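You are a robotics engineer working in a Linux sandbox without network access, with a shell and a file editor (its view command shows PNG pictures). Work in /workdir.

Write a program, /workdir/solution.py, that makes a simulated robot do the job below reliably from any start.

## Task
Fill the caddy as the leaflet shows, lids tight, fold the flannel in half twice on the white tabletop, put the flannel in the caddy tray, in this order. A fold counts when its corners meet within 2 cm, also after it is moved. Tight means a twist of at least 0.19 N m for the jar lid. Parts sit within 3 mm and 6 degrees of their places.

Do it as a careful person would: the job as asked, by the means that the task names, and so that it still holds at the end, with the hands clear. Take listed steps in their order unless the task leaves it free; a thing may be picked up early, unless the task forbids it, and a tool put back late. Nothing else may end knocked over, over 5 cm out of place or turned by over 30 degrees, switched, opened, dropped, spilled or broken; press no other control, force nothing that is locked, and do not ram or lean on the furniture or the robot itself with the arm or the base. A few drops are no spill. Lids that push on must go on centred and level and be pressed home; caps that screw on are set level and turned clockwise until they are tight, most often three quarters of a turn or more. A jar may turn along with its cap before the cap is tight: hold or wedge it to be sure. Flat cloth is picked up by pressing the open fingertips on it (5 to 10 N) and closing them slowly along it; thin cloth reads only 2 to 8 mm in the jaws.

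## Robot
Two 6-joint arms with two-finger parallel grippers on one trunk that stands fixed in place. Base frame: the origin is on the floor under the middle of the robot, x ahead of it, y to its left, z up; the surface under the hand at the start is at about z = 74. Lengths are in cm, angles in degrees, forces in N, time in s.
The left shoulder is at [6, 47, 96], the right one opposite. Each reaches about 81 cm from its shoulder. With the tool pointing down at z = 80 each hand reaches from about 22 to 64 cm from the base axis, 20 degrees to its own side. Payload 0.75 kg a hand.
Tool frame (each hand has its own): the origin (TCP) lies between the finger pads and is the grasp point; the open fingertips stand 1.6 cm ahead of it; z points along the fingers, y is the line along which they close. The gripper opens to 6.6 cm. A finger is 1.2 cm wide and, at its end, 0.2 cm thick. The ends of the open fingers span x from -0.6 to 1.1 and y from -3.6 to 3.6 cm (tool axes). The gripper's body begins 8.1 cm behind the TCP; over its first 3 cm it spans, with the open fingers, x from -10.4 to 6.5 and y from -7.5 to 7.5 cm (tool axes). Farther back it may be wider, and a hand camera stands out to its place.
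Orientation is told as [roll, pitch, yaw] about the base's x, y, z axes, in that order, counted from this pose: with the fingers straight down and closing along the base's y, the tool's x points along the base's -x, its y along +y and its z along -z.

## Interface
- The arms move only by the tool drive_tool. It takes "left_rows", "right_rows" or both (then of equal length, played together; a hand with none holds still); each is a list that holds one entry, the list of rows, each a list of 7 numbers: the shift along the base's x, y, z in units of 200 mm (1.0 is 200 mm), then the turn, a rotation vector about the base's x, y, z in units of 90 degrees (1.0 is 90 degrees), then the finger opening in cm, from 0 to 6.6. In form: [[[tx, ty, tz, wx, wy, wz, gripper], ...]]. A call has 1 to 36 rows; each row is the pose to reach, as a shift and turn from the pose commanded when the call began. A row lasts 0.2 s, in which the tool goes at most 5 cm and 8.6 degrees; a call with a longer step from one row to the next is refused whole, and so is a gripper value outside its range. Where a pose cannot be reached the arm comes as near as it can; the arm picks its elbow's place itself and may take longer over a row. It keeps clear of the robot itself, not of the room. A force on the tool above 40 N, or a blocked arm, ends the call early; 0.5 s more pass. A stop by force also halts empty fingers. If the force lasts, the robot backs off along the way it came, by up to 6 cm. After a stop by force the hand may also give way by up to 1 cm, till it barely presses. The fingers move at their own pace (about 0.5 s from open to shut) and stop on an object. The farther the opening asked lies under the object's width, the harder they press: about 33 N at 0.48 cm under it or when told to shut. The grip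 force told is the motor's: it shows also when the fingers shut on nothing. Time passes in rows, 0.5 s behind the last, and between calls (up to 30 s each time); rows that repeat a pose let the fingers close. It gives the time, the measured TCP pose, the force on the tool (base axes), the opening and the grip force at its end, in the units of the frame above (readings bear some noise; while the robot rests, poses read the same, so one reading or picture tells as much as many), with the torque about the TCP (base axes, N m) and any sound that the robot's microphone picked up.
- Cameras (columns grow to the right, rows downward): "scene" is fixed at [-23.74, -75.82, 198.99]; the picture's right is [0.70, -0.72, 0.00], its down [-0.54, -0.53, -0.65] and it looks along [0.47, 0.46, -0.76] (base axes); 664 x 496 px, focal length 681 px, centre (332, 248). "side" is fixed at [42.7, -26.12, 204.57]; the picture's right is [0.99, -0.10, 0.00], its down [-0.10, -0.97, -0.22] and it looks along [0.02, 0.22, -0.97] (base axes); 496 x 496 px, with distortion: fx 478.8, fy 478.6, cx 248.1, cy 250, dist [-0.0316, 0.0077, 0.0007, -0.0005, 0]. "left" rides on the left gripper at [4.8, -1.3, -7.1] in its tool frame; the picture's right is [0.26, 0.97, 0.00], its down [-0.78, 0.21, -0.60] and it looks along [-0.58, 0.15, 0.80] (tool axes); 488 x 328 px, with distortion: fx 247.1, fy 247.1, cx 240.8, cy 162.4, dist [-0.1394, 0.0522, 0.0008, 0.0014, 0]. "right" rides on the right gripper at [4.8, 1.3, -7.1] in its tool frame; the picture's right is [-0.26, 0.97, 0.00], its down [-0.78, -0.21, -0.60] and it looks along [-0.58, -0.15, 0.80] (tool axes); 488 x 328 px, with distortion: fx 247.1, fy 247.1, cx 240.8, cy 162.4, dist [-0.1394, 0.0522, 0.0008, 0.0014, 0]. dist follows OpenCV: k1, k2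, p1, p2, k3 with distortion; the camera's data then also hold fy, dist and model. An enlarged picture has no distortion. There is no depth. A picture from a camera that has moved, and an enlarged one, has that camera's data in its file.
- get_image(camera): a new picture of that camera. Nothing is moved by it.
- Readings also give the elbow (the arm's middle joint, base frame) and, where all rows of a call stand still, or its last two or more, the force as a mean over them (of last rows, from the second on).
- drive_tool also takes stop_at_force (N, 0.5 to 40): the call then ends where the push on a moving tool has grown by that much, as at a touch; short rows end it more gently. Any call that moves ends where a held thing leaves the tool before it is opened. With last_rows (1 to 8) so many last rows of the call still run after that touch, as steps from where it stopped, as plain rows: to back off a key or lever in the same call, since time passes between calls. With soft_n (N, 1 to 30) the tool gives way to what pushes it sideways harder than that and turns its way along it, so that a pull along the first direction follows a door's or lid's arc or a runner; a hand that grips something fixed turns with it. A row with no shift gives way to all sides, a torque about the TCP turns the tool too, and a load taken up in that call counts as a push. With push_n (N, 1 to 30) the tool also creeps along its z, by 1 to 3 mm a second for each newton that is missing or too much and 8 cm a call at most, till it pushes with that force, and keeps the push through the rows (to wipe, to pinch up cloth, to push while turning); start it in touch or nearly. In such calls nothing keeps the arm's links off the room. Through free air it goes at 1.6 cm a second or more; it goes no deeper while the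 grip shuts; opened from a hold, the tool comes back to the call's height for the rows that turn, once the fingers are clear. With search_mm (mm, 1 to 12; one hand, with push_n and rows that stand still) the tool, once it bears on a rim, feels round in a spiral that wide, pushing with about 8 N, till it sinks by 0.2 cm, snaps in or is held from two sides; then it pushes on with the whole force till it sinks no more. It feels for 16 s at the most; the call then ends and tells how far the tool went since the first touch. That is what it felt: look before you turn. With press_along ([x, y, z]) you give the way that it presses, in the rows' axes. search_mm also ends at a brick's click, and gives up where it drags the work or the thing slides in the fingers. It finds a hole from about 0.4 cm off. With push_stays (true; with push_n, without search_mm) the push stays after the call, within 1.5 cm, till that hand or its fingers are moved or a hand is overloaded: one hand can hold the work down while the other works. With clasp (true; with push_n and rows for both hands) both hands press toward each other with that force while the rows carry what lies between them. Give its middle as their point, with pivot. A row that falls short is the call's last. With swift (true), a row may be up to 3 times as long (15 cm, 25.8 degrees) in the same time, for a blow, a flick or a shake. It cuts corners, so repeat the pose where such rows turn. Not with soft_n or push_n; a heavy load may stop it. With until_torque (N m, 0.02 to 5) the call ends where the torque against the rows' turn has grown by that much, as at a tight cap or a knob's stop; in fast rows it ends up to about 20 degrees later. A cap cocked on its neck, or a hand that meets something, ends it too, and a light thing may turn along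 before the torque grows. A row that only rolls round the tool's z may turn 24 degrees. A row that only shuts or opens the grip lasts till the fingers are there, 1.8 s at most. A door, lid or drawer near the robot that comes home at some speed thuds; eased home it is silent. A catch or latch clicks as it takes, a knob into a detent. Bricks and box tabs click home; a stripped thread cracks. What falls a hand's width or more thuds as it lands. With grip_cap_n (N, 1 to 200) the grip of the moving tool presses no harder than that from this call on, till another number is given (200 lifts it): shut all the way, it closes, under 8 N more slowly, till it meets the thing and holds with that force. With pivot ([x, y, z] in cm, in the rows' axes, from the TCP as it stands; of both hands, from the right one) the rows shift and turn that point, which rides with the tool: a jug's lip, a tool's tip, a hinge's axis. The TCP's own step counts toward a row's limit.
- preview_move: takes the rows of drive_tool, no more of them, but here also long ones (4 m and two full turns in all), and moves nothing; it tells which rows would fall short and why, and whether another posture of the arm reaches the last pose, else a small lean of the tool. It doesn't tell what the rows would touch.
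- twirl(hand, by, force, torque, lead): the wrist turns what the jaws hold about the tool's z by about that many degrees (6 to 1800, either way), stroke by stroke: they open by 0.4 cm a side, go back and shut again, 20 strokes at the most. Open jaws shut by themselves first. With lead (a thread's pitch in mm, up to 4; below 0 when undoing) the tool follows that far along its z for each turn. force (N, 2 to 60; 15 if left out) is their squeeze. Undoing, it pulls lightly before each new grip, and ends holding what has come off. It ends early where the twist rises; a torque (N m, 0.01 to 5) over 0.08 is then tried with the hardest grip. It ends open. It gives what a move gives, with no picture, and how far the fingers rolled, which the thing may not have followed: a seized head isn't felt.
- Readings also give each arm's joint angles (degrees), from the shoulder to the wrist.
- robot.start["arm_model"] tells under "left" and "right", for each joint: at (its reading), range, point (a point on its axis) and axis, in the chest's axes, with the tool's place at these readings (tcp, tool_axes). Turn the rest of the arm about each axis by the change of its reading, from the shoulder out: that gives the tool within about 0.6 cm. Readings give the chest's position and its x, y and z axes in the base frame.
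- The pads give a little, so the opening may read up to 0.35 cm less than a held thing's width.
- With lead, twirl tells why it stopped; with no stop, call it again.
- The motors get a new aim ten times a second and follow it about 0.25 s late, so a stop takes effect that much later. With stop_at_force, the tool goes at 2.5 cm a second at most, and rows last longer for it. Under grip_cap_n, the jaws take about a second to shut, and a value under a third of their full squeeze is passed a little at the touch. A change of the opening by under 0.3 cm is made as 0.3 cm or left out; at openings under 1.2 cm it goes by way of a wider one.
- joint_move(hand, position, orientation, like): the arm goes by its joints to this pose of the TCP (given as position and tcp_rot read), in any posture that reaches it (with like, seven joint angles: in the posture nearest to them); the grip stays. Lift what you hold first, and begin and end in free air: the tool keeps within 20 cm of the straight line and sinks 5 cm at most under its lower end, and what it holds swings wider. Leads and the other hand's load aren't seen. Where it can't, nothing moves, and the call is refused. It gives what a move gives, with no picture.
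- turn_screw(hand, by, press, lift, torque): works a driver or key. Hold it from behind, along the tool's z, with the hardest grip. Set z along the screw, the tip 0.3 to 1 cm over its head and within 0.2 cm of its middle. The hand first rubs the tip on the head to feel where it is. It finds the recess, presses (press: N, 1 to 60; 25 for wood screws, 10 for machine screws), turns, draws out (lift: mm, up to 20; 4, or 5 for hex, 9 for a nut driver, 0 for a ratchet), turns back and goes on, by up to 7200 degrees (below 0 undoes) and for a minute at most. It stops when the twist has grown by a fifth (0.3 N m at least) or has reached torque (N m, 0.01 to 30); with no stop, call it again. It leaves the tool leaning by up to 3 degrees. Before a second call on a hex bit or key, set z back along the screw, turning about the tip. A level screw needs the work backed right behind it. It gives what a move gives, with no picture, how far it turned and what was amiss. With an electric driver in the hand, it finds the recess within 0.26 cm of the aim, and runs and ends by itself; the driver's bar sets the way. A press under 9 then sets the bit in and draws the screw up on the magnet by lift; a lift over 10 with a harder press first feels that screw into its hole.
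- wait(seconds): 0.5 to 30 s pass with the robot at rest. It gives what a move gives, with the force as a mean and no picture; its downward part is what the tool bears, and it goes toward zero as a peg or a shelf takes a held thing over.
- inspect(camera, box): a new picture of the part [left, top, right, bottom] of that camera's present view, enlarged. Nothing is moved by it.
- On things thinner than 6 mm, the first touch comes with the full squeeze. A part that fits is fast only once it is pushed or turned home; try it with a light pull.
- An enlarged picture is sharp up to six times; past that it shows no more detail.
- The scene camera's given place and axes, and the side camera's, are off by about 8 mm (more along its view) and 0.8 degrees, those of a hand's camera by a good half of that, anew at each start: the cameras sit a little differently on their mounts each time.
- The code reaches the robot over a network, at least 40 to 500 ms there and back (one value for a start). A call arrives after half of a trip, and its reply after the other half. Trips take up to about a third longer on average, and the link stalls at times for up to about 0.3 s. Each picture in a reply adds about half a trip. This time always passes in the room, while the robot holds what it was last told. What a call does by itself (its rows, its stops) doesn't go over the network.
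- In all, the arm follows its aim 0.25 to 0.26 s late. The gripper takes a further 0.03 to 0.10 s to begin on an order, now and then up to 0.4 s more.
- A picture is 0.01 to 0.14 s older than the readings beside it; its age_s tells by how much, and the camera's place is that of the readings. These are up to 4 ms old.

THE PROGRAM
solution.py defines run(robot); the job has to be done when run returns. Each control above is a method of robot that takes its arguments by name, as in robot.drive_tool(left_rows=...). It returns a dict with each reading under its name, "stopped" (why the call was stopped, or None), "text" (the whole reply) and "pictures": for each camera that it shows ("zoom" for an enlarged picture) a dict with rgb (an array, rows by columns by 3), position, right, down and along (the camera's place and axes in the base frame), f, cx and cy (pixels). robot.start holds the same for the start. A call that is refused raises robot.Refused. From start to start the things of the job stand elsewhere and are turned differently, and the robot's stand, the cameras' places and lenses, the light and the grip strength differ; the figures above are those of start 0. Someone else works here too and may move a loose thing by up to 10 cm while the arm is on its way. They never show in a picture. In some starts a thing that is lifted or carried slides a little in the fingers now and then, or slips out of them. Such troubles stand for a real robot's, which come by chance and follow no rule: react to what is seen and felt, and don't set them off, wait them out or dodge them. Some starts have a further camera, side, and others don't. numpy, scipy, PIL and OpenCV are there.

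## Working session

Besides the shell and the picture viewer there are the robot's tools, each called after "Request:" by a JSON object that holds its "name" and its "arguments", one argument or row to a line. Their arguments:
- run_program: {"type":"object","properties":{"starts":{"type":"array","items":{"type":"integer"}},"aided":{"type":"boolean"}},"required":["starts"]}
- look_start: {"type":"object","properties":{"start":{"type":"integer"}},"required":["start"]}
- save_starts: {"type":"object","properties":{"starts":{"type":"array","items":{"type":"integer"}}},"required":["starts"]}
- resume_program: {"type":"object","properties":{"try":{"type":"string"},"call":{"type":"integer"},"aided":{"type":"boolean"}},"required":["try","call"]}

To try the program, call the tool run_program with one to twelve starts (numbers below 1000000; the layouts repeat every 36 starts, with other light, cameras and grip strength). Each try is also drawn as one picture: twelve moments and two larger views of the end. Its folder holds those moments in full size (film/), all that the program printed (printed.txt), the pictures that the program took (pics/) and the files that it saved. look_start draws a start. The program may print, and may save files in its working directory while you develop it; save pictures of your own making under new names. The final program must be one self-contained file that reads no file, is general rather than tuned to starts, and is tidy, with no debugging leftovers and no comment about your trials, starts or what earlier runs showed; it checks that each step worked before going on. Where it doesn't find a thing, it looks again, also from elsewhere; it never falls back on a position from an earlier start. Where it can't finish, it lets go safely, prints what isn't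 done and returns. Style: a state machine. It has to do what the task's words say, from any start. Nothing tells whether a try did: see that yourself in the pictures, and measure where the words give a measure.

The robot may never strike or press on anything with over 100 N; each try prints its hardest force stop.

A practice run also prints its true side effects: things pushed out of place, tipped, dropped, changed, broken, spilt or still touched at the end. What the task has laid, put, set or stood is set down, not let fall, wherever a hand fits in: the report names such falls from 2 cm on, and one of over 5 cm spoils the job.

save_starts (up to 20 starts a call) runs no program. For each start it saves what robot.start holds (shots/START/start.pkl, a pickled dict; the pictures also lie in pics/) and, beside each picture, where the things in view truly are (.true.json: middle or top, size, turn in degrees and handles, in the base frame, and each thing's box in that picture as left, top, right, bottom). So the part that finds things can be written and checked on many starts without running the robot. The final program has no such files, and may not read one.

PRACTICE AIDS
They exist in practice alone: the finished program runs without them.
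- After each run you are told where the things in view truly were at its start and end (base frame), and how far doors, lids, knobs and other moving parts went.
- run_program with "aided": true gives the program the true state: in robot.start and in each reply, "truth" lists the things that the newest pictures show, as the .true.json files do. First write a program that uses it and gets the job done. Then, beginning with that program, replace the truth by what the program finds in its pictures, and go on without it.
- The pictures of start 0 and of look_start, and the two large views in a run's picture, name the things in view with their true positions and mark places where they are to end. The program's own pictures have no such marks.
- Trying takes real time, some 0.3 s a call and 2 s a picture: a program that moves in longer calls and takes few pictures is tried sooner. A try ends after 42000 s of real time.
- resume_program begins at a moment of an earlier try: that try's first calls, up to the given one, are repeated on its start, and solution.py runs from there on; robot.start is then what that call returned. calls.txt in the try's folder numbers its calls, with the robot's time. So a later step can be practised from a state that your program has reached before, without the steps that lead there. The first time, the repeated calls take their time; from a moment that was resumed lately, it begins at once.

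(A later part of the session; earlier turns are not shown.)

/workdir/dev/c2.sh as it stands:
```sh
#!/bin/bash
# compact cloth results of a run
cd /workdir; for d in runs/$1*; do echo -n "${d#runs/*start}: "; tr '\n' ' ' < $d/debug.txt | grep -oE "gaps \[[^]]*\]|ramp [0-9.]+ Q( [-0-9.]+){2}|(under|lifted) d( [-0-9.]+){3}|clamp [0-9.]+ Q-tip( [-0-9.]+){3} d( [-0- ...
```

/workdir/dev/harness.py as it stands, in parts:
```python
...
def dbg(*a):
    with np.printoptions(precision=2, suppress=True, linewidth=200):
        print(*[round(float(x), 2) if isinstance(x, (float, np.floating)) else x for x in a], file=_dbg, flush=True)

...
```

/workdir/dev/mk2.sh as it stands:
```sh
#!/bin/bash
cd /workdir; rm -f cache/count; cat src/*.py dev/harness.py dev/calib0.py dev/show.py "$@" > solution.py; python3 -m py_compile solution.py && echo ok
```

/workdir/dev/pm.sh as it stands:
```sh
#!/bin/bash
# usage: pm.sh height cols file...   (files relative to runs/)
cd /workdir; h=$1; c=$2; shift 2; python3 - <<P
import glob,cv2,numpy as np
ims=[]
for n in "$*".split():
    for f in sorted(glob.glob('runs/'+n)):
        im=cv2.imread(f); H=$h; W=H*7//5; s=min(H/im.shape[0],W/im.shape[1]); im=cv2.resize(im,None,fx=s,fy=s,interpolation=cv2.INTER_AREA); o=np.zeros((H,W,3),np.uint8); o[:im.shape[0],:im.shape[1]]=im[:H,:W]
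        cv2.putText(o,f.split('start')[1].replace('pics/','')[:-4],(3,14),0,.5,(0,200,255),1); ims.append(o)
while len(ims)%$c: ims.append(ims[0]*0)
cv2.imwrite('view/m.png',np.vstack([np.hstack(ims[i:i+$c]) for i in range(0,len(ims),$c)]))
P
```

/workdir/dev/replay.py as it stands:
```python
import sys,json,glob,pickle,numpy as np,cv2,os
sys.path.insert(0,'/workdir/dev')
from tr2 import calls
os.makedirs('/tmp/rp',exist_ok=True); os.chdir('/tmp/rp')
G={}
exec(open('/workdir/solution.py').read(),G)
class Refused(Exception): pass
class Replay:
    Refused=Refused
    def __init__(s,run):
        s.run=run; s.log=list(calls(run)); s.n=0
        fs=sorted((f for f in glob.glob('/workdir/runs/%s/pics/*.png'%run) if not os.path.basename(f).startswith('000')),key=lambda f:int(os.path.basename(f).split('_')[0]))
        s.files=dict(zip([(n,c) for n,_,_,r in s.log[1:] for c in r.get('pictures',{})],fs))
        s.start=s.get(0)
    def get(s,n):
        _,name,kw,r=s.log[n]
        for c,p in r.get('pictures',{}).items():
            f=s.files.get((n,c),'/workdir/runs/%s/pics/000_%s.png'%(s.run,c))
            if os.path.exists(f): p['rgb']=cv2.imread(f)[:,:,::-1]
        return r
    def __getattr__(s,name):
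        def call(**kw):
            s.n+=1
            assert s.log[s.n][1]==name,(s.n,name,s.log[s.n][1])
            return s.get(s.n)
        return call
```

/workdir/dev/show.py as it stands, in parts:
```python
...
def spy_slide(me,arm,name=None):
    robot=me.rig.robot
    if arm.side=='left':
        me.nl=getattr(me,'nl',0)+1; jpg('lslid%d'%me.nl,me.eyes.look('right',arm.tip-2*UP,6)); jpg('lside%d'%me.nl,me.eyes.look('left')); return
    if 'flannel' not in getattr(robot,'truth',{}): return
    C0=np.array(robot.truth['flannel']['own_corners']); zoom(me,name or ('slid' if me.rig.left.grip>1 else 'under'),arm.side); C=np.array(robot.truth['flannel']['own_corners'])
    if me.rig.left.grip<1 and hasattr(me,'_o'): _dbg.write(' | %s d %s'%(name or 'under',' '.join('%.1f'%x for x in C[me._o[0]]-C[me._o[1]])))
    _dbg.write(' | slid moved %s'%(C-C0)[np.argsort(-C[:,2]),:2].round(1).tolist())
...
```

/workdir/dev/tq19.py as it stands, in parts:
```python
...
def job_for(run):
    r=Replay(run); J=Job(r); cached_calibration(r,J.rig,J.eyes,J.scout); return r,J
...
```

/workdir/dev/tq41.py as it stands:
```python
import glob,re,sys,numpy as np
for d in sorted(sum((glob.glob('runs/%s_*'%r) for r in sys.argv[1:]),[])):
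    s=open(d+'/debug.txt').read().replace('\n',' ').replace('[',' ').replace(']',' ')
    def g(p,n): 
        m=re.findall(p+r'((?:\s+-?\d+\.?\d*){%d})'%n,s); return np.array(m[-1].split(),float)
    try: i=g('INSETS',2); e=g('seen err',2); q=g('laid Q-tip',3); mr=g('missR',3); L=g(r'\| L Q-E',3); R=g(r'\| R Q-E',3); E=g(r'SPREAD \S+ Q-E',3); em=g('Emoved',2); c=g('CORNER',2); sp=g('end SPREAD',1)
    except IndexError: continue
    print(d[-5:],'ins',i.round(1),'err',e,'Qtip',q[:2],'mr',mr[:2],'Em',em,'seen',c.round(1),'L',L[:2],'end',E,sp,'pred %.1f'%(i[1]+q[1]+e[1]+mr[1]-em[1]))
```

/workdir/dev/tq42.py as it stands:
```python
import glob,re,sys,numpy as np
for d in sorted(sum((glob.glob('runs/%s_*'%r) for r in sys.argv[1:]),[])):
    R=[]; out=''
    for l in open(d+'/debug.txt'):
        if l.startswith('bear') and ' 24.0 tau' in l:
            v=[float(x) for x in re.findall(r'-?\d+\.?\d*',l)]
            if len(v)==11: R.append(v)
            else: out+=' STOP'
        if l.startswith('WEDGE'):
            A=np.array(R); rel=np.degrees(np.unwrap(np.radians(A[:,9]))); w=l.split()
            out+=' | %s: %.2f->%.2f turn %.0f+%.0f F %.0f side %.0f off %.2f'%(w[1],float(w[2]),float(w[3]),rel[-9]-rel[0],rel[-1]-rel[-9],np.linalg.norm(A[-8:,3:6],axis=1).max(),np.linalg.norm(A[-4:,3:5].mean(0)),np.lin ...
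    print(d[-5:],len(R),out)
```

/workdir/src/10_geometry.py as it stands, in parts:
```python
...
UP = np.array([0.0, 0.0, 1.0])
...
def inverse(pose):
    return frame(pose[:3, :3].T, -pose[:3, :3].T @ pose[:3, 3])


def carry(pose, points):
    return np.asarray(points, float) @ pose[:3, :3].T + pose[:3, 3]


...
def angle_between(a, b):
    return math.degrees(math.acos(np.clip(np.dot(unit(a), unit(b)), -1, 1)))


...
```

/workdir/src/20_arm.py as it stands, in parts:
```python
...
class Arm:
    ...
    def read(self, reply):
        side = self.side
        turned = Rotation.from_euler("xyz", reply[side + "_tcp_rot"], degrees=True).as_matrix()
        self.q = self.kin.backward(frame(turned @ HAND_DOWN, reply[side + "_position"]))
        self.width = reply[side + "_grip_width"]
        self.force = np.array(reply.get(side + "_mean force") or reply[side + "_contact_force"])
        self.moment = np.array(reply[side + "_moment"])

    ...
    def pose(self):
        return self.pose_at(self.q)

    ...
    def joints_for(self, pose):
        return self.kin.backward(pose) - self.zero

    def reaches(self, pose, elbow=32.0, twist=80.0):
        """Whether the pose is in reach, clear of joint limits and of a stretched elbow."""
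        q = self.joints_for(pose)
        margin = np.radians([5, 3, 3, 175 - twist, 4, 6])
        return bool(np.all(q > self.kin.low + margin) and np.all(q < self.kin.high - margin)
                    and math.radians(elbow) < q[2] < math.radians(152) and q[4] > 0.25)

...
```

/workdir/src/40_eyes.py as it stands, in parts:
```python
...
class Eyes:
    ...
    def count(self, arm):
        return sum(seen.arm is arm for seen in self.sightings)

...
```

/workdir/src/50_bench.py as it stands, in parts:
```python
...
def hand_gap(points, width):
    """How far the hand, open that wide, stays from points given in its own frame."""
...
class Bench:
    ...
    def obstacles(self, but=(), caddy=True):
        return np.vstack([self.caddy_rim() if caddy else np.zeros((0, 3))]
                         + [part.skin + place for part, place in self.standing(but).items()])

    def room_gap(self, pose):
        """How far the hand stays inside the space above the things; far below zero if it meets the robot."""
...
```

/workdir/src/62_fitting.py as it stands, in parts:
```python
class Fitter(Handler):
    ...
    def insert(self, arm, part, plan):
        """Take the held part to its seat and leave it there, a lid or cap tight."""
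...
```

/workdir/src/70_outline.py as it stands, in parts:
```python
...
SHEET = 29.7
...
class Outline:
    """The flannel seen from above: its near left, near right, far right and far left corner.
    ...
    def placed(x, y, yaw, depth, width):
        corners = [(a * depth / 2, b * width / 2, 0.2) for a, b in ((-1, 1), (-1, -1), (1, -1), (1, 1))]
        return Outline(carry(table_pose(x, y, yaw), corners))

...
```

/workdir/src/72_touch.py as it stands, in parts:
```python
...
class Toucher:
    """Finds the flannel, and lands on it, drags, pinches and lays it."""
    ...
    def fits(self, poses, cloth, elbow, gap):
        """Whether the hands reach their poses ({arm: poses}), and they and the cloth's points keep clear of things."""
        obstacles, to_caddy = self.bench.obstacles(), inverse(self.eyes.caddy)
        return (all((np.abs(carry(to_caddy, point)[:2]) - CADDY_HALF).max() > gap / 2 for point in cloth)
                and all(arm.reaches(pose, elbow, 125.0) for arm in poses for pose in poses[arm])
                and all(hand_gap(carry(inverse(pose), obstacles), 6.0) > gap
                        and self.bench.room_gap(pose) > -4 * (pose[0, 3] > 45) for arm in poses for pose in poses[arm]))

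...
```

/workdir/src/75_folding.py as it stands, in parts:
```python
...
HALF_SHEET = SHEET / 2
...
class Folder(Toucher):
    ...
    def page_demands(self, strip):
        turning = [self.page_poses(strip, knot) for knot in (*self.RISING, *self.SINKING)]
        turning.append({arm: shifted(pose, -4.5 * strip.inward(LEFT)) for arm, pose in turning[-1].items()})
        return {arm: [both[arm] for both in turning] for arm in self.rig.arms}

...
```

```bash
cd /workdir; dev/c2.sh 175 | sed 's/TRAY[^|]*|//'; python3 dev/tq42.py 175; python3 dev/tq41.py 175 | sed 's/  */ /g; s/\[ /[/g'
```

```text
10069: gaps [0.3 0.6]|ramp 0.22 Q -0.5 2.8|under d -0.2 0.0 0.3|lifted d -0.2 0.0 0.3|clamp 0.22 Q-tip -2.5 -2.0 2.2 d 0.0 -0.2 0.2|seen err -0.0 -0.5|Q-tip 0.3 -2.1 2.6 Emoved 0.6 0.8|end 1.36 Q-E 0.9 0.0 0.4|scoop 0.32|true 8.8 10.0 9.5 9.9|tray 1.46|
10070: gaps [0.2 0.5]|ramp 0.26 Q -0.3 3.4|under d -0.2 -0.1 0.3|lifted d -0.2 -0.2 0.3|clamp 0.23 Q-tip -2.3 -3.0 1.6 d -0.1 -0.2 0.3|seen err 0.4 0.7|Q-tip 0.3 -3.4 1.6 Emoved 0.6 0.8|end 1.63 Q-E -0.4 0.7 0.8|scoop 0.48|AGAIN|true 9.4 11.0 11.4 11.3|tray 1.45|
10071: TROUBLE 94|gaps [0.2 0.7]|ramp 0.23 Q -0.3 2.5|under d -0.3 0.0 0.3|lifted d -0.1 0.1 0.4|clamp 0.25 Q-tip -3.1 -2.2 2.3 d -0.1 0.0 0.3|seen err 0.7 -0.2|Q-tip -0.2 -2.4 2.6 Emoved 0.5 0.4|end 1.91 Q-E 1.4 0.6 0.4|scoop 0.32|true 9.3 10.1 9.3 9.3|tray 1.66|
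10072: gaps [0.4 0.6]|ramp 0.23 Q -0.8 2.9|under d -0.3 0.1 0.4|lifted d -0.3 0.1 0.3|clamp 0.23 Q-tip -3.4 -1.8 2.6 d -0.2 0.0 0.4|seen err 0.4 -0.5|Q-tip -0.2 -1.3 3.2 Emoved 1.0 1.1|end 1.71 Q-E 0.3 -0.9 0.4|scoop 0.46|true 8.1 9.9 9.6 9.7|tray 1.84|
10073: gaps [0.4 0.4]|ramp 0.24 Q 0.1 3.2|under d -2.9 -0.5 1.8|lifted d -2.6 -0.7 2.0|clamp 0.28 Q-tip -1.7 -3.8 0.7 d -2.5 -1.1 2.2|seen err 0.6 1.0|Q-tip -0.4 -3.2 0.8 Emoved 0.9 1.0|end 4.13 Q-E -2.2 -0.5 1.4|scoop 0.48|AGAIN|true 8.0 10.3 11.5 11.5|tray 3.12|
10074: gaps [0.2 0.5]|ramp 0.25 Q -0.1 3.0|under d -0.3 0.1 0.4|lifted d -0.3 0.1 0.3|clamp 0.25 Q-tip -3.0 -2.1 2.3 d -0.1 0.0 0.3|seen err 0.8 0.3|Q-tip -0.6 -2.2 2.7 Emoved 1.0 0.8|end 1.14 Q-E 0.4 0.8 0.4|scoop 0.40|true 8.7 9.5 9.7 9.7|tray 1.14|
10075: TROUBLE 98|gaps [0.4 0.4]|ramp 0.26 Q -0.4 3.5|under d -0.4 -0.1 0.5|lifted d -0.4 -0.1 0.6|clamp 0.23 Q-tip -1.3 -2.6 1.3 d -0.2 -0.2 0.5|seen err 0.1 0.2|Q-tip 0.6 -2.6 1.2 Emoved 0.1 0.0|end 1.32 Q-E 0.2 0.6 0.5|scoop 0.41|true 8.5 10.2 10.1 10.0|tray 0.95|
10076: TROUBLE 65|TROUBLE 96|TROUBLE 126|TROUBLE 156|TROUBLE 186|TROUBLE 216|
10077: gaps [0.3 0.3]|ramp 0.26 Q -0.5 3.5|under d -0.4 0.1 0.4|lifted d -0.3 0.1 0.5|clamp 0.26 Q-tip -2.5 -2.0 2.5 d -0.3 0.1 0.4|seen err -0.3 0.2|Q-tip 0.4 -1.4 2.9 Emoved 0.7 0.8|end 1.26 Q-E -0.8 0.1 0.5|scoop 0.55|AGAIN|true 9.0 10.2 11.2 11.1|tray 1.05|
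10078: gaps [0.3 0.4]|ramp 0.26 Q -0.2 3.6|under d -0.3 0.0 0.4|lifted d -0.2 -0.1 0.3|clamp 0.24 Q-tip -2.3 -1.7 1.8 d -0.1 -0.2 0.3|seen err 0.4 -0.1|Q-tip -0.1 -2.1 1.7 Emoved 0.2 0.4|end 1.23 Q-E -0.2 0.7 0.5|scoop 0.46|true 8.3 9.8 10.1 10.2|tray 1.12|
10079: gaps [0.2 0.6]|ramp 0.26 Q -0.3 3.2|under d -2.9 -0.8 1.8|lifted d -2.5 -1.2 1.7|clamp 0.29 Q-tip -1.3 -3.0 1.3 d -1.9 -1.6 2.1|seen err 0.2 0.2|Q-tip 0.3 -2.6 1.3 Emoved 0.6 0.2|end 3.45 Q-E -0.7 -0.1 1.2|scoop 0.36|true 7.2 10.0 9.9 9.8|tray 3.03|
10080: gaps [0.2 0.4]|ramp 0.23 Q -0.5 3.5|under d -2.5 -0.8 1.6|lifted d -1.7 -0.7 2.4|clamp 0.86 Q-tip -0.6 -1.5 0.7 d -1.0 -0.6 1.7|TROUBLE 520|gaps [0.4 1.8]|ramp 0.23 Q -1.0 3.2|under d -0.2 -0.2 0.3|lifted d 0.1 -0.2 0.6|clamp 0.27 Q-tip -1.9 -2.3 1.7 d 0.2 -0.3 0.2|seen err -0.2 -0.2|Q-tip 0.4 -2.1 2.2 Emoved 0.5 0.5|end 2.22 Q-E -0.8 0.4 1.1|scoop 0.31|true 8.5 9.9 10.7 10.8|tray 2.06|
10069 40  | 9.0: 0.18->0.22 turn 512+-1 F 31 side 3 off 0.19
10070 40  | 9.0: 0.13->0.29 turn 506+7 F 34 side 10 off 0.21
10071 40  | 9.0: 0.21->0.24 turn 506+6 F 33 side 12 off 0.35
10072 56  | 9.0: 0.18->0.16 turn 506+0 F 28 side 1 off 0.19 | 11.0: 0.18->0.17 turn 506+3 F 32 side 7 off 0.26 | 13.0: 0.18->0.22 turn 509+0 F 31 side 4 off 0.35
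10073 40  | 9.0: 0.19->0.44 turn 507+9 F 37 side 11 off 0.45
10074 48  | 9.0: 0.21->0.17 turn 507+1 F 29 side 4 off 0.27 | 11.0: 0.21->0.34 turn 508+9 F 36 side 11 off 0.29
10075 40  | 9.0: 0.24->0.25 turn 507+0 F 31 side 4 off 0.20
10076 0 
10077 40  | 9.0: 0.21->0.36 turn 507+13 F 35 side 9 off 0.23
10078 40  | 9.0: 0.22->0.30 turn 510+7 F 32 side 8 off 0.07
10079 48  | 9.0: 0.28->0.20 turn 509+0 F 30 side 3 off 0.27 | 11.0: 0.28->0.31 turn 509+2 F 34 side 12 off 0.10
10080 40  | 9.0: 0.23->0.24 turn 508+1 F 31 side 7 off 0.14
10069 ins [12. 2.2] err [-0. -0.5] Qtip [0.3 -2.1] mr [-0.2 1. ] Em [0.7 0.6] seen [3.5 2.2] L [-3.5 -0.6] end [0.9 0. 0.4] [1.36] pred -0.1
10070 ins [11.7 2.3] err [0.4 0.7] Qtip [0.3 -3.4] mr [-0.7 1. ] Em [0.6 0.6] seen [4.2 2.5] L [-3.9 -0.9] end [-0.4 0.7 0.8] [1.63] pred 0.0
10071 ins [11.9 2. ] err [0.7 -0.2] Qtip [-0.2 -2.4] mr [0.2 1.2] Em [0.6 0.3] seen [2.8 3. ] L [-2.9 -0.2] end [1.4 0.6 0.4] [1.91] pred 0.3
10072 ins [12.7 2. ] err [0.4 -0.5] Qtip [-0.2 -1.3] mr [-0.5 0.5] Em [1. 0.6] seen [4.5 1. ] L [-4.2 -1.2] end [0.3 -0.9 0.4] [1.71] pred 0.1
10073 ins [12.2 2.2] err [0.6 1. ] Qtip [-0.4 -3.2] mr [-1.2 0.9] Em [1.3 0.3] seen [5. 1.9] L [-5.3 -0.7] end [-2.2 -0.5 1.4] [4.13] pred 0.6
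10074 ins [12.8 2.2] err [0.8 0.3] Qtip [-0.6 -2.2] mr [-0.1 1.1] Em [1.3 0.7] seen [3.7 2.9] L [-3.9 0.4] end [0.4 0.8 0.4] [1.14] pred 0.7
10075 ins [12.1 2.3] err [0.1 0.2] Qtip [0.6 -2.6] mr [0. 0.9] Em [0.3 -0.2] seen [2.5 3.4] L [-2.5 -0.2] end [0.2 0.6 0.5] [1.32] pred 1.0
10077 ins [12.4 1.9] err [-0.3 0.2] Qtip [0.4 -1.4] mr [-1.1 0.7] Em [1. 0.6] seen [4.8 1.7] L [-4.8 -0. ] end [-0.8 0.1 0.5] [1.26] pred 0.8
10078 ins [11.8 2.1] err [0.4 -0.1] Qtip [-0.1 -2.1] mr [-0. 0.9] Em [0.1 0.2] seen [3. 2.5] L [-2.9 -0.1] end [-0.2 0.7 0.5] [1.23] pred 0.6
10079 ins [12.2 2.3] err [0.2 0.2] Qtip [0.3 -2.6] mr [-0.5 1.3] Em [1.1 0.3] seen [3.8 3.4] L [-3.5 -0.3] end [-0.7 -0.1 1.2] [3.45] pred 0.9
10080 ins [11.9 2.2] err [-0.2 -0.2] Qtip [0.4 -2.1] mr [-0.5 0.6] Em [0.4 0. ] seen [3.9 1.9] L [-3.8 -0.2] end [-0.8 0.4 1.1] [2.22] pred 0.5
```

```bash
cd /workdir; dev/pm.sh 250 4 175_start10073/{ramp,under,lifted,clamp}.jpg 175_start10079/{ramp,under,lifted,clamp}.jpg 175_start10073/{back,laid,end}.jpg 175_start10079/end.jpg; grep -n "def zoom" -A8 dev/show.py; grep -n "" runs/175_start10073/calls.txt | sed -n '500,545p' | cut -c1-100
```

```text
31:def zoom(me,name,cam='scene',at=None,r=14):
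32-    robot=me.rig.robot
33-    if cam=='scene' and 'side' in robot.start['pictures']:
34-        p=robot.start['pictures']['side']; d=at-np.array(p['position']); z=d@p['along']; u,v,k=p['cx']+p['f']*(d@p['right'])/z,p['cy']+p['f']*(d@p['down'])/z,p['f']*r/z
35-        cv2.imwrite(name+'.jpg',robot.inspect(camera='side',box=[int(u-k*4/3),int(v-k),int(u+k*4/3),int(v+k)])['pictures']['zoom']['rgb'][:,:,::-1])
36-    else: jpg(name,me.eyes.look(cam,at,r) if cam=='scene' else me.eyes.look(cam))
37-def spy_fold(me,label,what=None):
38-    robot=me.rig.robot; L,R=me.rig.arms
39-    if 'flannel' not in getattr(robot,'truth',{}): return
500:500 762.7 s drive_tool
501:501 763.9 s drive_tool
502:502 765.0 s drive_tool
503:503 766.2 s drive_tool
504:504 768.0 s drive_tool
505:505 769.8 s drive_tool
506:506 778.0 s drive_tool
507:507 781.6 s drive_tool
508:508 783.6 s drive_tool
509:509 789.5 s drive_tool
510:510 791.5 s drive_tool
511:511 793.6 s drive_tool
512:512 798.3 s drive_tool
513:513 802.3 s drive_tool
514:514 802.3 s get_image
515:515 807.3 s drive_tool
516:516 808.7 s drive_tool
517:517 810.0 s drive_tool
518:518 811.1 s drive_tool
519:519 812.3 s drive_tool
520:520 813.5 s drive_tool
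521:521 815.2 s drive_tool
522:522 816.6 s drive_tool
523:523 822.6 s drive_tool
524:524 824.8 s drive_tool
525:525 829.4 s drive_tool
526:526 833.1 s drive_tool
527:527 833.2 s get_image
528:528 834.8 s drive_tool
529:529 834.8 s get_image
530:530 839.7 s drive_tool
531:531 839.8 s get_image
532:532 842.8 s drive_tool
533:533 844.4 s drive_tool
534:534 845.4 s drive_tool
535:535 847.4 s drive_tool
536:536 848.7 s drive_tool
537:537 851.7 s drive_tool
538:538 853.5 s drive_tool
539:539 854.6 s drive_tool
540:540 856.4 s drive_tool
541:541 859.0 s drive_tool
542:542 859.0 s inspect
543:543 859.1 s get_image
544:544 861.3 s drive_tool
545:545 864.9 s drive_tool
```

View /workdir/view/m.png

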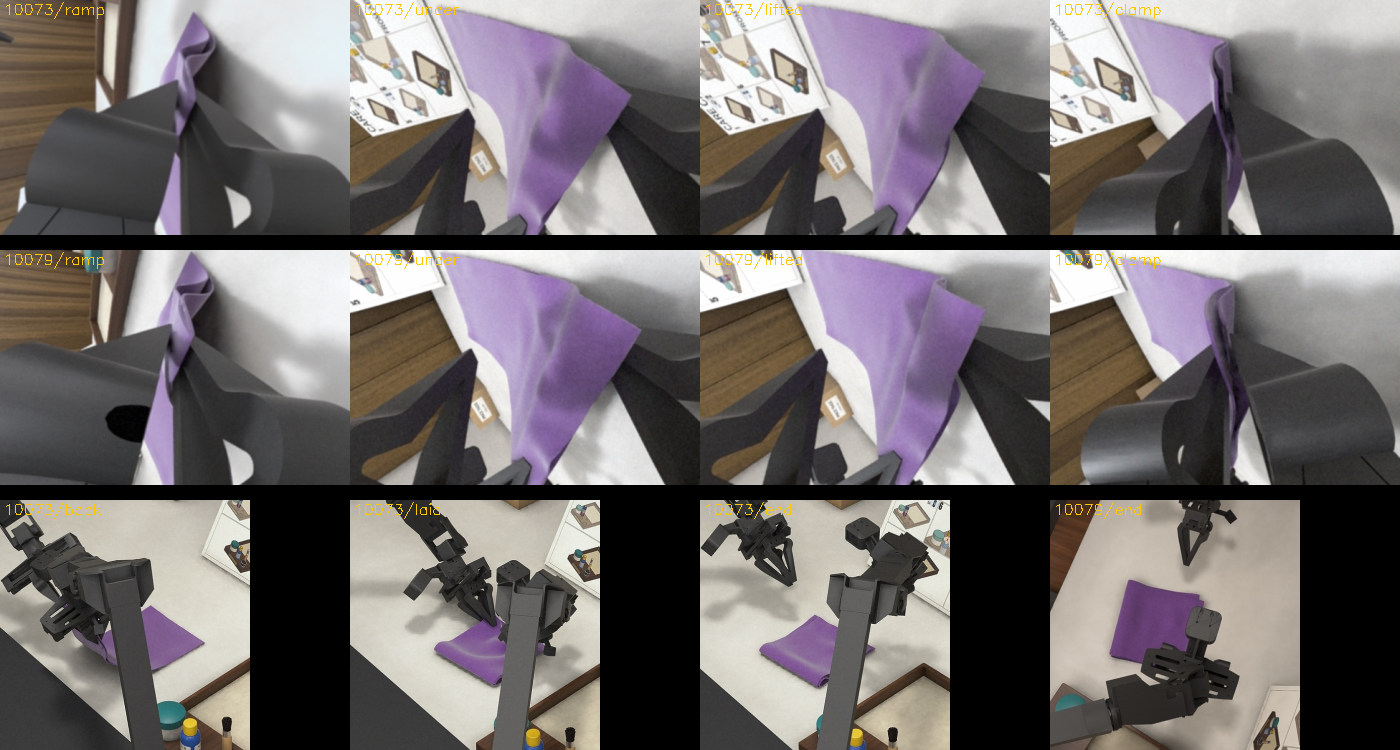

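```bash
cd /workdir; grep -a "^SEEN" runs/175_start10073/debug.txt runs/175_start10079/debug.txt | cut -c1-120; echo '161_* 162_* 172_* 173_* 175_*' > cache/sources; echo '175_*' > cache/sources
cat > dev/exp96.py <<'E'
_slip=Toucher.slip_under
def _watched(self,arm,way,points,width,lean,force=0.0,onward=(),lift=0.0):
    if arm.side=='left' or self.rig.left.grip>1: return _slip(self,arm,way,points,width,lean,force,onward,lift)
    def steps():
        spy_slide(self,arm,'s0'); dbg('LEAN',angle_between(arm.pose[:3,2],-UP))
        for k,step in enumerate(np.diff([points[0]+.1*way,*points[1:-1],*np.linspace(points[-2],points[-1],3)[1:]],axis=0)):
            yield step
            spy_slide(self,arm,'s%d'%(k+1))
        yield from onward
    _slip(self,arm,way,[points[0],points[0]+.1*way],width,lean,force,steps(),lift)
Toucher.slip_under=_watched
E
cat > cache/var <<'E'
[dict(stop='clamp',LIFT=0.),
 dict(stop='clamp',LIFT=0.,RAISED=(3.7,3.0,6.0,60,35)),
 dict(stop='clamp',LIFT=0.,RAISED=(3.4,3.0,5.5,60,20),UNDER_FOLD=((7.8,-1.2),(6.8,1.7),(1.4,4.0),(1.4,2.5)))]
E
dev/mk2.sh dev/rs.py dev/exp96.py dev/exp93.py
```

```text
runs/175_start10073/debug.txt:SEEN 480 0 [48.8  5.4  6.3] [27.9 29.3 28.2 29.6] [1.  0.9 0.9 1. ] true 
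runs/175_start10073/debug.txt:SEEN 495 0 [42.2  6.3  1. ] [29.8 29.2 29.5 29.5] [1.  1.  0.8 1. ] true 
runs/175_start10073/debug.txt:SEEN 514 1 [36.5  6.4  1. ] [30.  14.6 29.4 14.7] [1.  0.6 0.9 1. ] true gaps [0.3 0.4]
runs/175_start10073/debug.txt:SEEN 529 1 [ 46.6   4.1 -90.7] [29.8 14.8 29.5 14.8] [1.  1.  0.9 0.7] true gaps [0.4 0.4]
runs/175_start10073/debug.txt:SEEN 585 2 [42.9  3.8 10.7] [15.  14.4 14.6 14.5] [1.  0.8 0.4 1. ] true spread 4.13 x [-2
runs/175_start10073/debug.txt:SEEN 622 2 [ 45.4 -24.9 -89.4] [14.5 14.7 14.6 14.6] [1.  1.  1.  0.9] true spread 3.12 x 
runs/175_start10079/debug.txt:SEEN 454 0 [48.5  4.8  5.8] [28.1 29.6 28.4 29.8] [1.  0.8 1.  1. ] true 
runs/175_start10079/debug.txt:SEEN 468 0 [42.2  9.3  1.7] [29.8 29.4 29.6 29.4] [1.  0.9 0.8 1. ] true 
runs/175_start10079/debug.txt:SEEN 486 1 [36.7  9.5  1.5] [30.1 14.8 29.3 14.7] [1.  0.4 0.9 1. ] true gaps [0.2 0.6]
runs/175_start10079/debug.txt:SEEN 501 1 [ 46.8   4.2 -90. ] [29.9 14.9 29.9 14.9] [1.  1.  0.8 0.4] true gaps [0.2 0.6]
runs/175_start10079/debug.txt:SEEN 559 2 [42.8  5.  12.3] [15.1 14.4 14.4 15.2] [1.  0.5 0.6 0.9] true spread 3.45 x [-1
runs/175_start10079/debug.txt:SEEN 595 2 [  49.1  -25.  -106. ] [14.5 14.7 14.9 15.2] [1.  1.  1.  0.9] true spread 3.03
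ok
```

Request:
{"name": "resume_program", "arguments": {
  "try": "175_start10073",
  "call": 529,
  "aided": true
}}

```text
start 10073: the program ran to its end; ended at 903 s after 52 calls; force stops 0; side effects: flannel is still touched; picture: runs/176_start10073/film.png
truly, at the start (base frame, cm): caddy middle [38.9, -25.7, 75.5], turned -85.0 degrees; soaking jar middle [54.9, 45.4, 76.8], turned 147.0 degrees; ring sieve middle [38.3, 35.3, 76.3], turned -93.0 degrees; silver wash bottle middle [29.9, 54.0, 78.5], turned 157.0 degrees; eye loupe middle [47.9, 24.1, 76.2], turned 46.0 degrees; ring brush middle [43.7, 31.5, 78.5], turned -112.0 degrees; jar lid middle [31.2, 26.8, 74.7], turned 2.0 degrees; bottle cap middle [38.5, 21.1, 75.0], turned -83.0 degrees; flannel middle [48.2, 4.5, 74.2], its own corners [[31.9, 17.2, 74.1], [34.9, -11.2, 74.3], [64.5, -8.3, 74.1], [61.6, 20.2, 74.1]], 96% lying open; white tabletop top [56.2, 7.5, 74.0], turned -90.0 degrees; caddy tray top [43.5, -25.2, 74.8], turned -85.0 degrees
truly, at the end (base frame, cm): caddy middle [38.9, -25.6, 75.5], turned -85.0 degrees; soaking jar middle [28.4, -20.1, 77.6], turned -15.0 degrees; ring sieve middle [28.3, -20.0, 77.5], turned -138.0 degrees; silver wash bottle middle [27.0, -27.5, 79.3], turned 62.0 degrees; eye loupe middle [27.7, -34.0, 77.0], turned 2.0 degrees; ring brush middle [32.3, -30.2, 79.4], turned -104.0 degrees; jar lid middle [28.4, -20.1, 80.0], turned 148.0 degrees; bottle cap middle [27.0, -27.5, 83.4], turned -110.0 degrees; flannel middle [45.4, 3.5, 75.1], its own corners [[59.6, -3.8, 74.1], [33.8, -1.5, 75.0], [31.0, -1.8, 77.3], [59.7, -4.1, 74.3]], 46% lying open; white tabletop top [56.2, 7.5, 74.0], turned -90.0 degrees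; caddy tray top [43.5, -25.2, 74.8], turned -85.0 degrees; leaflet middle [76.9, -2.0, 87.3], turned -87.0 degrees
```

Request:
{"name": "resume_program", "arguments": {
  "try": "175_start10073",
  "call": 529,
  "aided": true
}}

```text
start 10073: the program ran to its end; ended at 906 s after 52 calls; force stops 0; side effects: flannel is still touched; picture: runs/177_start10073/film.png
truly, at the start (base frame, cm): caddy middle [38.9, -25.7, 75.5], turned -85.0 degrees; soaking jar middle [54.9, 45.4, 76.8], turned 147.0 degrees; ring sieve middle [38.3, 35.3, 76.3], turned -93.0 degrees; silver wash bottle middle [29.9, 54.0, 78.5], turned 157.0 degrees; eye loupe middle [47.9, 24.1, 76.2], turned 46.0 degrees; ring brush middle [43.7, 31.5, 78.5], turned -112.0 degrees; jar lid middle [31.2, 26.8, 74.7], turned 2.0 degrees; bottle cap middle [38.5, 21.1, 75.0], turned -83.0 degrees; flannel middle [48.2, 4.5, 74.2], its own corners [[31.9, 17.2, 74.1], [34.9, -11.2, 74.3], [64.5, -8.3, 74.1], [61.6, 20.2, 74.1]], 96% lying open; white tabletop top [56.2, 7.5, 74.0], turned -90.0 degrees; caddy tray top [43.5, -25.2, 74.8], turned -85.0 degrees
truly, at the end (base frame, cm): caddy middle [38.9, -25.6, 75.5], turned -85.0 degrees; soaking jar middle [28.4, -20.1, 77.6], turned -15.0 degrees; silver wash bottle middle [27.0, -27.5, 79.3], turned 62.0 degrees; eye loupe middle [27.7, -34.0, 77.0], turned 2.0 degrees; ring brush middle [32.3, -30.2, 79.4], turned -104.0 degrees; jar lid middle [28.4, -20.1, 80.0], turned 148.0 degrees; bottle cap middle [27.0, -27.5, 83.4], turned -110.0 degrees; flannel middle [45.1, 3.5, 75.1], its own corners [[59.3, -4.0, 74.1], [30.6, -2.4, 77.2], [30.5, -2.4, 77.4], [59.3, -4.4, 74.2]], 48% lying open; white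 tabletop top [56.2, 7.5, 74.0], turned -90.0 degrees; caddy tray top [43.5, -25.2, 74.8], turned -85.0 degrees; leaflet middle [76.9, -2.0, 87.3], turned -87.0 degrees
```

Request:
{"name": "resume_program", "arguments": {
  "try": "175_start10073",
  "call": 529,
  "aided": true
}}

```text
start 10073: the program ran to its end; ended at 904 s after 52 calls; force stops 0; side effects: flannel is still touched; picture: runs/178_start10073/film.png
truly, at the start (base frame, cm): caddy middle [38.9, -25.7, 75.5], turned -85.0 degrees; soaking jar middle [54.9, 45.4, 76.8], turned 147.0 degrees; ring sieve middle [38.3, 35.3, 76.3], turned -93.0 degrees; silver wash bottle middle [29.9, 54.0, 78.5], turned 157.0 degrees; eye loupe middle [47.9, 24.1, 76.2], turned 46.0 degrees; ring brush middle [43.7, 31.5, 78.5], turned -112.0 degrees; jar lid middle [31.2, 26.8, 74.7], turned 2.0 degrees; bottle cap middle [38.5, 21.1, 75.0], turned -83.0 degrees; flannel middle [48.2, 4.5, 74.2], its own corners [[31.9, 17.2, 74.1], [34.9, -11.2, 74.3], [64.5, -8.3, 74.1], [61.6, 20.2, 74.1]], 96% lying open; white tabletop top [56.2, 7.5, 74.0], turned -90.0 degrees; caddy tray top [43.5, -25.2, 74.8], turned -85.0 degrees
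truly, at the end (base frame, cm): caddy middle [38.9, -25.6, 75.5], turned -85.0 degrees; soaking jar middle [28.4, -20.1, 77.6], turned -15.0 degrees; silver wash bottle middle [27.0, -27.5, 79.3], turned 62.0 degrees; eye loupe middle [27.7, -34.0, 77.0], turned 2.0 degrees; ring brush middle [32.3, -30.2, 79.4], turned -104.0 degrees; jar lid middle [28.4, -20.1, 80.0], turned 148.0 degrees; bottle cap middle [27.0, -27.5, 83.4], turned -110.0 degrees; flannel middle [45.9, 3.2, 74.9], its own corners [[60.2, -4.2, 74.1], [31.4, -2.0, 76.8], [31.3, -2.3, 77.1], [60.2, -4.6, 74.3]], 48% lying open; white tabletop top [56.2, 7.5, 74.0], turned -90.0 degrees; caddy tray top [43.5, -25.2, 74.8], turned -85.0 degrees; leaflet middle [76.9, -2.0, 87.3], turned -87.0 degrees
```

```bash
cd /workdir; sed -i 's/(under|lifted) d/(under|lifted|s[3-9]) d/' dev/c2.sh; for r in 176 177 178; do dev/c2.sh $r; grep -aoE "LEAN.*" runs/${r}_*/debug.txt; done; dev/pm.sh 200 5 176_*/{s0,s1,s2,s3,s4}.jpg 177_*/{s0,s1,s2,s3,s4}.jpg 178_*/{s0,s1,s2,s3,s4}.jpg 17[678]_*/ramp.jpg
```

```text
10073: gaps [0.4 0.4]|ramp 0.24 Q -0.3 3.4|s3 d -0.7 -1.2 0.1|s4 d -1.5 -1.0 1.5|under d -2.9 -0.3 1.8|clamp 0.28 Q-tip -2.1 -2.1 1.2 d -2.8 -0.3 2.3|
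LEAN 38.28
10073: gaps [0.4 0.4]|ramp 0.24 Q -0.9 2.1|s3 d 0.1 -0.4 0.5|s4 d 0.0 0.0 0.2|under d 0.0 0.0 0.2|clamp 0.24 Q-tip -3.8 -2.8 2.5 d -0.1 0.0 0.2|
LEAN 38.25
10073: gaps [0.4 0.4]|ramp 0.24 Q -0.4 1.9|s3 d -0.1 -0.4 0.3|s4 d 0.0 -0.2 0.1|under d -0.1 -0.2 0.2|clamp 0.24 Q-tip -3.2 -2.4 2.0 d -0.1 -0.3 0.3|
LEAN 38.18
```

View /workdir/view/m.png

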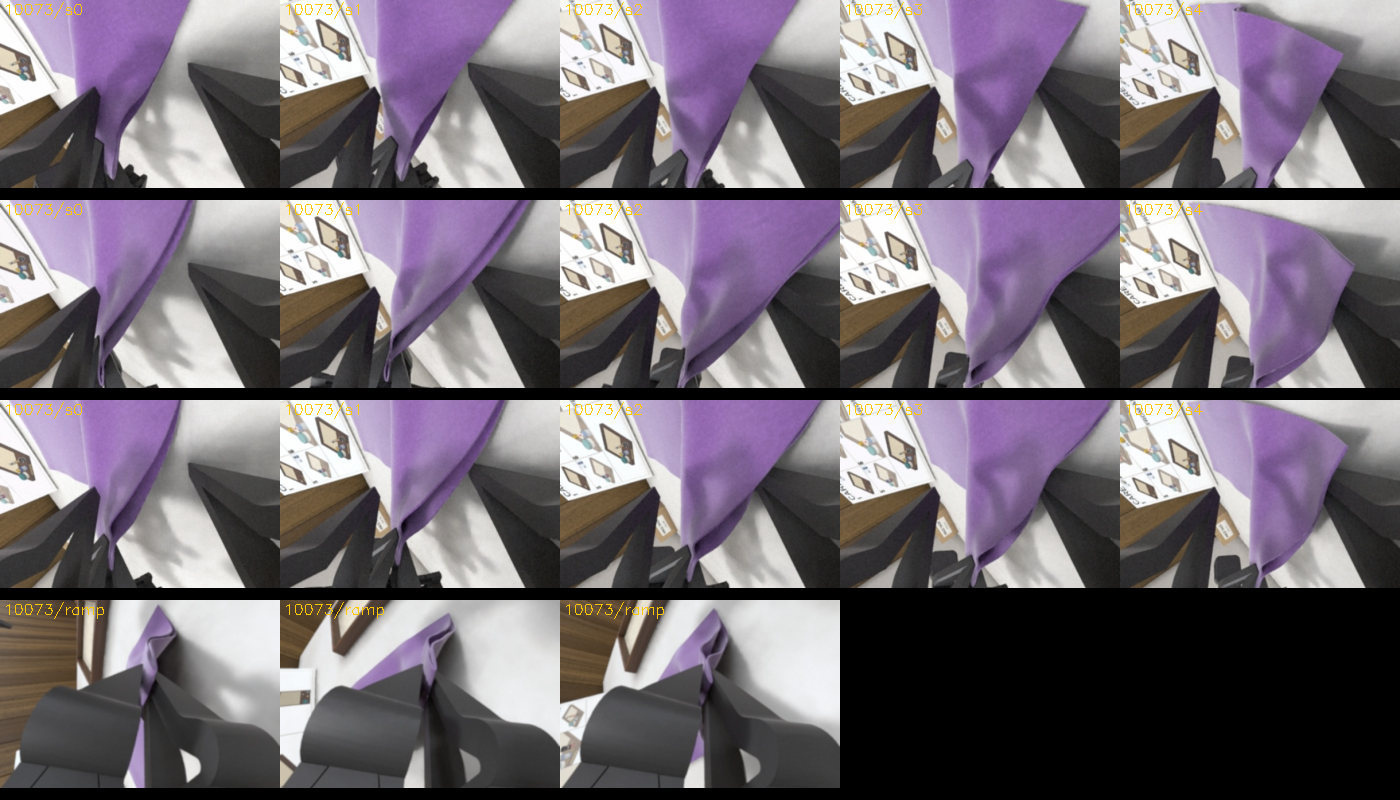

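```bash
cd /workdir; head -12 dev/tq36.py; cat > dev/tq43.py <<'E'
import glob,re,sys,numpy as np
A=[]
for d in sorted(sum((glob.glob('runs/%s_*'%r) for r in sys.argv[1:]),[])):
    s=open(d+'/debug.txt').read().replace('\n',' ').replace('[',' ').replace(']',' ')
    def g(p,n,s=s): 
        m=re.findall(p+r'((?:\s+-?\d+\.?\d*){%d})'%n,s); return np.array(m[-1].split(),float)
    try:
        c0=g('CORNER',2,s[:s.rindex('INSETS')]); q=g(r'clamp \S+ Q-tip',3); dd=g(r'clamp \S+ Q-tip \S+ \S+ \S+ d',3); i=g('INSETS',2)
    except (IndexError,ValueError): continue
    if abs(dd[0])>.7: continue
    try: E=g(r'SPREAD \S+ Q-E',3); c=g('CORNER',2); b=g('back E',2)
    except IndexError: print(d[-5:],c0,q); continue
    A.append([*c0,*q,*c,i[1],*E[:2]]); print(d[-5:],c0.round(1),q,'seen',c.round(1),'end',E[:2],'E',b,'lays',s.count('seen err'))
A=np.array(A); one=np.ones(len(A))
for name,X,y in (('depth',[A[:,0]],np.hypot(A[:,2],A[:,4])),('x',[A[:,5]],A[:,8]),('x',[A[:,5],A[:,0]],A[:,8]),('x',[A[:,5],np.hypot(A[:,2],A[:,4])],A[:,8]),('y',[A[:,6]],A[:,9]),('y',[A[:,6],A[:,1]],A[:,9]),('y',[A[:,6],A[:,1],A[:,0]],A[:,9])):
    X=np.c_[np.array(X).T,one]; k=np.linalg.lstsq(X,y,rcond=None)[0]; print(name,k.round(2),'sd %.2f -> %.2f'%(y.std(),(y-X@k).std()))
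E
python3 dev/tq43.py 172 173 175 177 178 | sed 's/  */ /g; s/\[ /[/g'
```

```text
import sys; sys.path.insert(0,'/workdir/dev')
from tq19 import *
r,J=job_for('172_start10047'); F=J.folder; L,R=J.rig.arms
fingers=lambda w: np.vstack([np.linspace(p[:4],p[4:],6).reshape(-1,3) for p in finger_points(w)])
for y in (3,14,22):
  strip=Outline.placed(46.5,y,-90,HALF_SHEET,SHEET)
  along,across=strip.inward(RIGHT),strip.inward(NEAR); c=strip.corners[1]
  for la,lc,lz,lean in ((3.7,3.5,5.5,52),(3.7,3.0,6.2,60),(3.7,3.0,6.2,66),(3.7,2.5,6.5,60)):
    PL=spatula_at(across,at_height(c+la*along+lc*across,TABLE_Z+lz),0.0,lean)
    out=[]
    for skew in (0.1,0.2):
      for a,cc in ((-0.6,7.2),(2,6.8),(3,8),(-1.2,6),(2,5.8),(3,6.2),(2,5.2)):
10048 [2.7 2.6] [-2.2 -2.9 1.8] seen [4.2 1.3] end [0.1 -0.5] E [51.7 -3.6] lays 1
10049 [2.5 2.6] [-2.6 -2. 1.9] seen [3.2 2.5] end [0.2 -0.5] E [49.9 -0.9] lays 1
10050 [2.8 2.4] [-2.4 -1.1 2.5] seen [4.2 1.7] end [-0.2 0.5] E [51.3 -0.5] lays 1
10051 [2.17 2.49] [-1.1 -1.5 1.3]
10056 [2.6 2.3] [-2.2 -1.7 2.1] seen [4.1 1. ] end [-0.9 -0.7] E [51.4 -0.3] lays 1
10057 [2.8 2.4] [-2.6 -2.6 2.1] seen [3.1 2. ] end [1.1 -0.5] E [51. -3.6] lays 1
10059 [3. 2.4] [-2.3 -2.3 2.1] seen [4.1 1.5] end [0.1 -0.5] E [51.2 -5.2] lays 1
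10064 [2.4 2.3] [-2.2 -2. 1.7] seen [4.6 0.7] end [-1. -0.9] E [50.1 -4.6] lays 1
10065 [2.4 2.3] [-1.9 -1.6 2. ] seen [3.7 2.3] end [-0.6 -0.4] E [51.7 -3.7] lays 1
10066 [3.3 1.9] [-2.7 -1.7 3. ] seen [4. 1.8] end [0.1 -0.5] E [50.5 -2.8] lays 1
10067 [3. 2.4] [-2.1 -2.5 2.3] seen [3.8 1.4] end [0.2 -0.8] E [51.2 -4.1] lays 1
10068 [2.8 2. ] [-2.3 -2.8 2. ] seen [3.8 2. ] end [0.4 -0.2] E [49.8 -1.1] lays 1
10069 [2.9 2.3] [-2.5 -2. 2.2] seen [3.5 2.2] end [0.9 0. ] E [51. -6.] lays 1
10070 [2.4 2.6] [-2.3 -3. 1.6] seen [4.2 2.5] end [-0.4 0.7] E [51.9 -5.2] lays 1
10071 [2.8 2.2] [-3.1 -2.2 2.3] seen [2.8 3. ] end [1.4 0.6] E [50.8 -5.3] lays 1
10072 [3.3 2.1] [-3.4 -1.8 2.6] seen [4.5 1. ] end [0.3 -0.9] E [50.2 -1.9] lays 1
10074 [3. 2.3] [-3. -2.1 2.3] seen [3.7 2.9] end [0.4 0.8] E [50.2 -2.9] lays 1
10075 [2.5 2.6] [-1.3 -2.6 1.3] seen [2.5 3.4] end [0.2 0.6] E [52.5 -1.4] lays 1
10077 [3.2 2. ] [-2.5 -2. 2.5] seen [4.8 1.7] end [-0.8 0.1] E [50.5 -5.4] lays 1
10078 [2.5 2.3] [-2.3 -1.7 1.8] seen [3. 2.5] end [-0.2 0.7] E [52. -1.] lays 1
10080 [2.8 2.4] [-1.9 -2.3 1.7] seen [3.9 1.9] end [-0.8 0.4] E [51.2 -2.2] lays 1
depth [1.53 -1.08] sd 0.54 -> 0.36
x [-0.63 2.43] sd 0.64 -> 0.52
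x [-0.8 1.25 -0.39] sd 0.64 -> 0.41
x [-0.8 0.69 0.87] sd 0.64 -> 0.37
y [0.63 -1.34] sd 0.58 -> 0.38
y [0.63 0.02 -1.38] sd 0.58 -> 0.38
y [0.64 0.13 0.13 -2.01] sd 0.58 -> 0.38
```

```bash
cd /workdir; cat > dev/tq44.py <<'E'
import sys; sys.path.insert(0,'/workdir/dev')
from tq19 import *
for run,E,miss in (('175_start10071',(50.8,-5.3),(-1.2,-.8)),('175_start10075',(52.5,-1.4),(-1.5,-.8)),('175_start10078',(52,-1),(-1,-.4))):
  r,J=job_for(run); F=J.folder; L,R=J.rig.arms; F.insets=(12,2.2)
  s=open('/workdir/runs/%s/debug.txt'%run).read(); import re; yaw=float(re.findall(r'seen err \S+ \S+ yaw (\S+)',s)[-1])
  strip=Outline.placed(46.5,3,-90+yaw,HALF_SHEET,SHEET); strip=Outline(strip.corners+np.append(np.array(E)+miss-strip.corners[3,:2],0))
  D=F.page_demands(strip); print(run,yaw,F.fits(D,[],20,-3.0))
  for arm in D:
    print(arm.side,[(int(arm.reaches(p,20,125.)),*np.degrees(arm.joints_for(p))[2:5].round().astype(int).tolist(),round(float(J.bench.room_gap(p)),1),round(float(hand_gap(carry(inverse(p),J.bench.obstacles()),6.)))) for p in D[arm][3:]])
E
python3 dev/tq44.py; cat dev/tq19.py | head -30
```

```text
175_start10071 6.0 False
left [(1, 116, -112, 40, 8.2, 9), (1, 109, -105, 41, 10.2, 9), (1, 95, -93, 40, 8.6, 9), (1, 91, -86, 38, 7.6, 9), (1, 80, -76, 41, 3.2, 9)]
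right [(1, 91, 24, 45, 12.3, 7), (1, 83, 28, 47, 13.6, 5), (1, 74, 34, 47, 7.9, 3), (1, 71, 34, 47, 6.6, 2), (1, 54, 31, 56, 2.1, 3)]
175_start10075 10.0 False
left [(1, 122, -113, 37, 7.8, 9), (1, 115, -106, 37, 9.9, 9), (1, 102, -95, 36, 9.8, 9), (1, 98, -88, 33, 8.8, 9), (1, 88, -78, 36, 4.4, 9)]
right [(1, 79, 22, 50, 14.0, 7), (1, 70, 26, 52, 13.0, 5), (1, 58, 31, 53, 7.3, 4), (1, 53, 31, 54, 6.0, 4), (0, 18, 26, 71, 1.5, 5)]
175_start10078 6.0 False
left [(1, 120, -103, 43, 9.6, 9), (1, 112, -96, 44, 11.6, 9), (1, 98, -86, 43, 7.2, 9), (1, 94, -80, 40, 6.2, 9), (1, 83, -71, 43, 1.8, 9)]
right [(1, 77, 23, 50, 13.7, 7), (1, 68, 27, 51, 12.2, 7), (1, 57, 33, 52, 6.5, 6), (1, 53, 32, 53, 5.2, 5), (0, 21, 28, 68, 0.7, 6)]
import sys; sys.path.insert(0,'/workdir/dev')
from replay import *
globals().update(G); G['dbg']=lambda *a: print(*[np.round(x,2) if not isinstance(x,(str,list)) else (np.array(x).tolist() if isinstance(x,list) else x) for x in a])
def job_for(run):
    r=Replay(run); J=Job(r); cached_calibration(r,J.rig,J.eyes,J.scout); return r,J
def at(r,J,n):
    k=n
    while 'right_position' not in r.log[k][3]: k-=1
    for a in J.rig.arms: a.read(r.log[k][3])
    r.n=n-1
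if __name__=='__main__':
    r,J=job_for('156_start10015'); F=J.fitter; R=J.rig.right
    at(r,J,420); F.held=inverse(R.pose)@frame(None,carry(R.pose,PAD)-4.1*UP); F.held[1,3]=0
    for n in (420,423,425): at(r,J,n); F.check_hold(R,BRUSH,J.eyes.look('right'))
    h=F.held
    for n in (425,436,448):
        at(r,J,n)
        try: F.check_swing(R,BRUSH)
        except Trouble as e: print(e)
    ims=[]
    for n,ang in ((425,0),(436,-3),(436,-6)):
        at(r,J,n); v=J.eyes.look('right'); b=R.pose@h; pv=frame(R.pose[:3,:3],carry(b,5.4*UP)); P=pv@frame(rot_y(math.radians(ang)))@inverse(pv)@b
        for im in (np.clip(v.image*255,0,255).astype(np.uint8)[:,:,::-1],cv2.cvtColor((255*v.material('beech')*(.5+.5*v.clear)).astype(np.uint8),cv2.COLOR_GRAY2BGR)):
            im=cv2.resize(im[80:200,210:266],None,fx=4,fy=4,interpolation=cv2.INTER_CUBIC)
            for u in v.project(carry(P,BRUSH.edges(v,P).points)): cv2.circle(im,tuple(((u-[210,80]+.5)*4).astype(int)),1,(0,0,255),-1)
            ims.append(im)
    cv2.imwrite('/workdir/view/m.png',np.hstack(ims))
    r,J=job_for('156_start10017'); L=J.rig.left
    for f in sorted(glob.glob('/workdir/runs/155_start10017/pics/*_left.json')):
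        if not 80<int(os.path.basename(f)[:3])<106: continue
```

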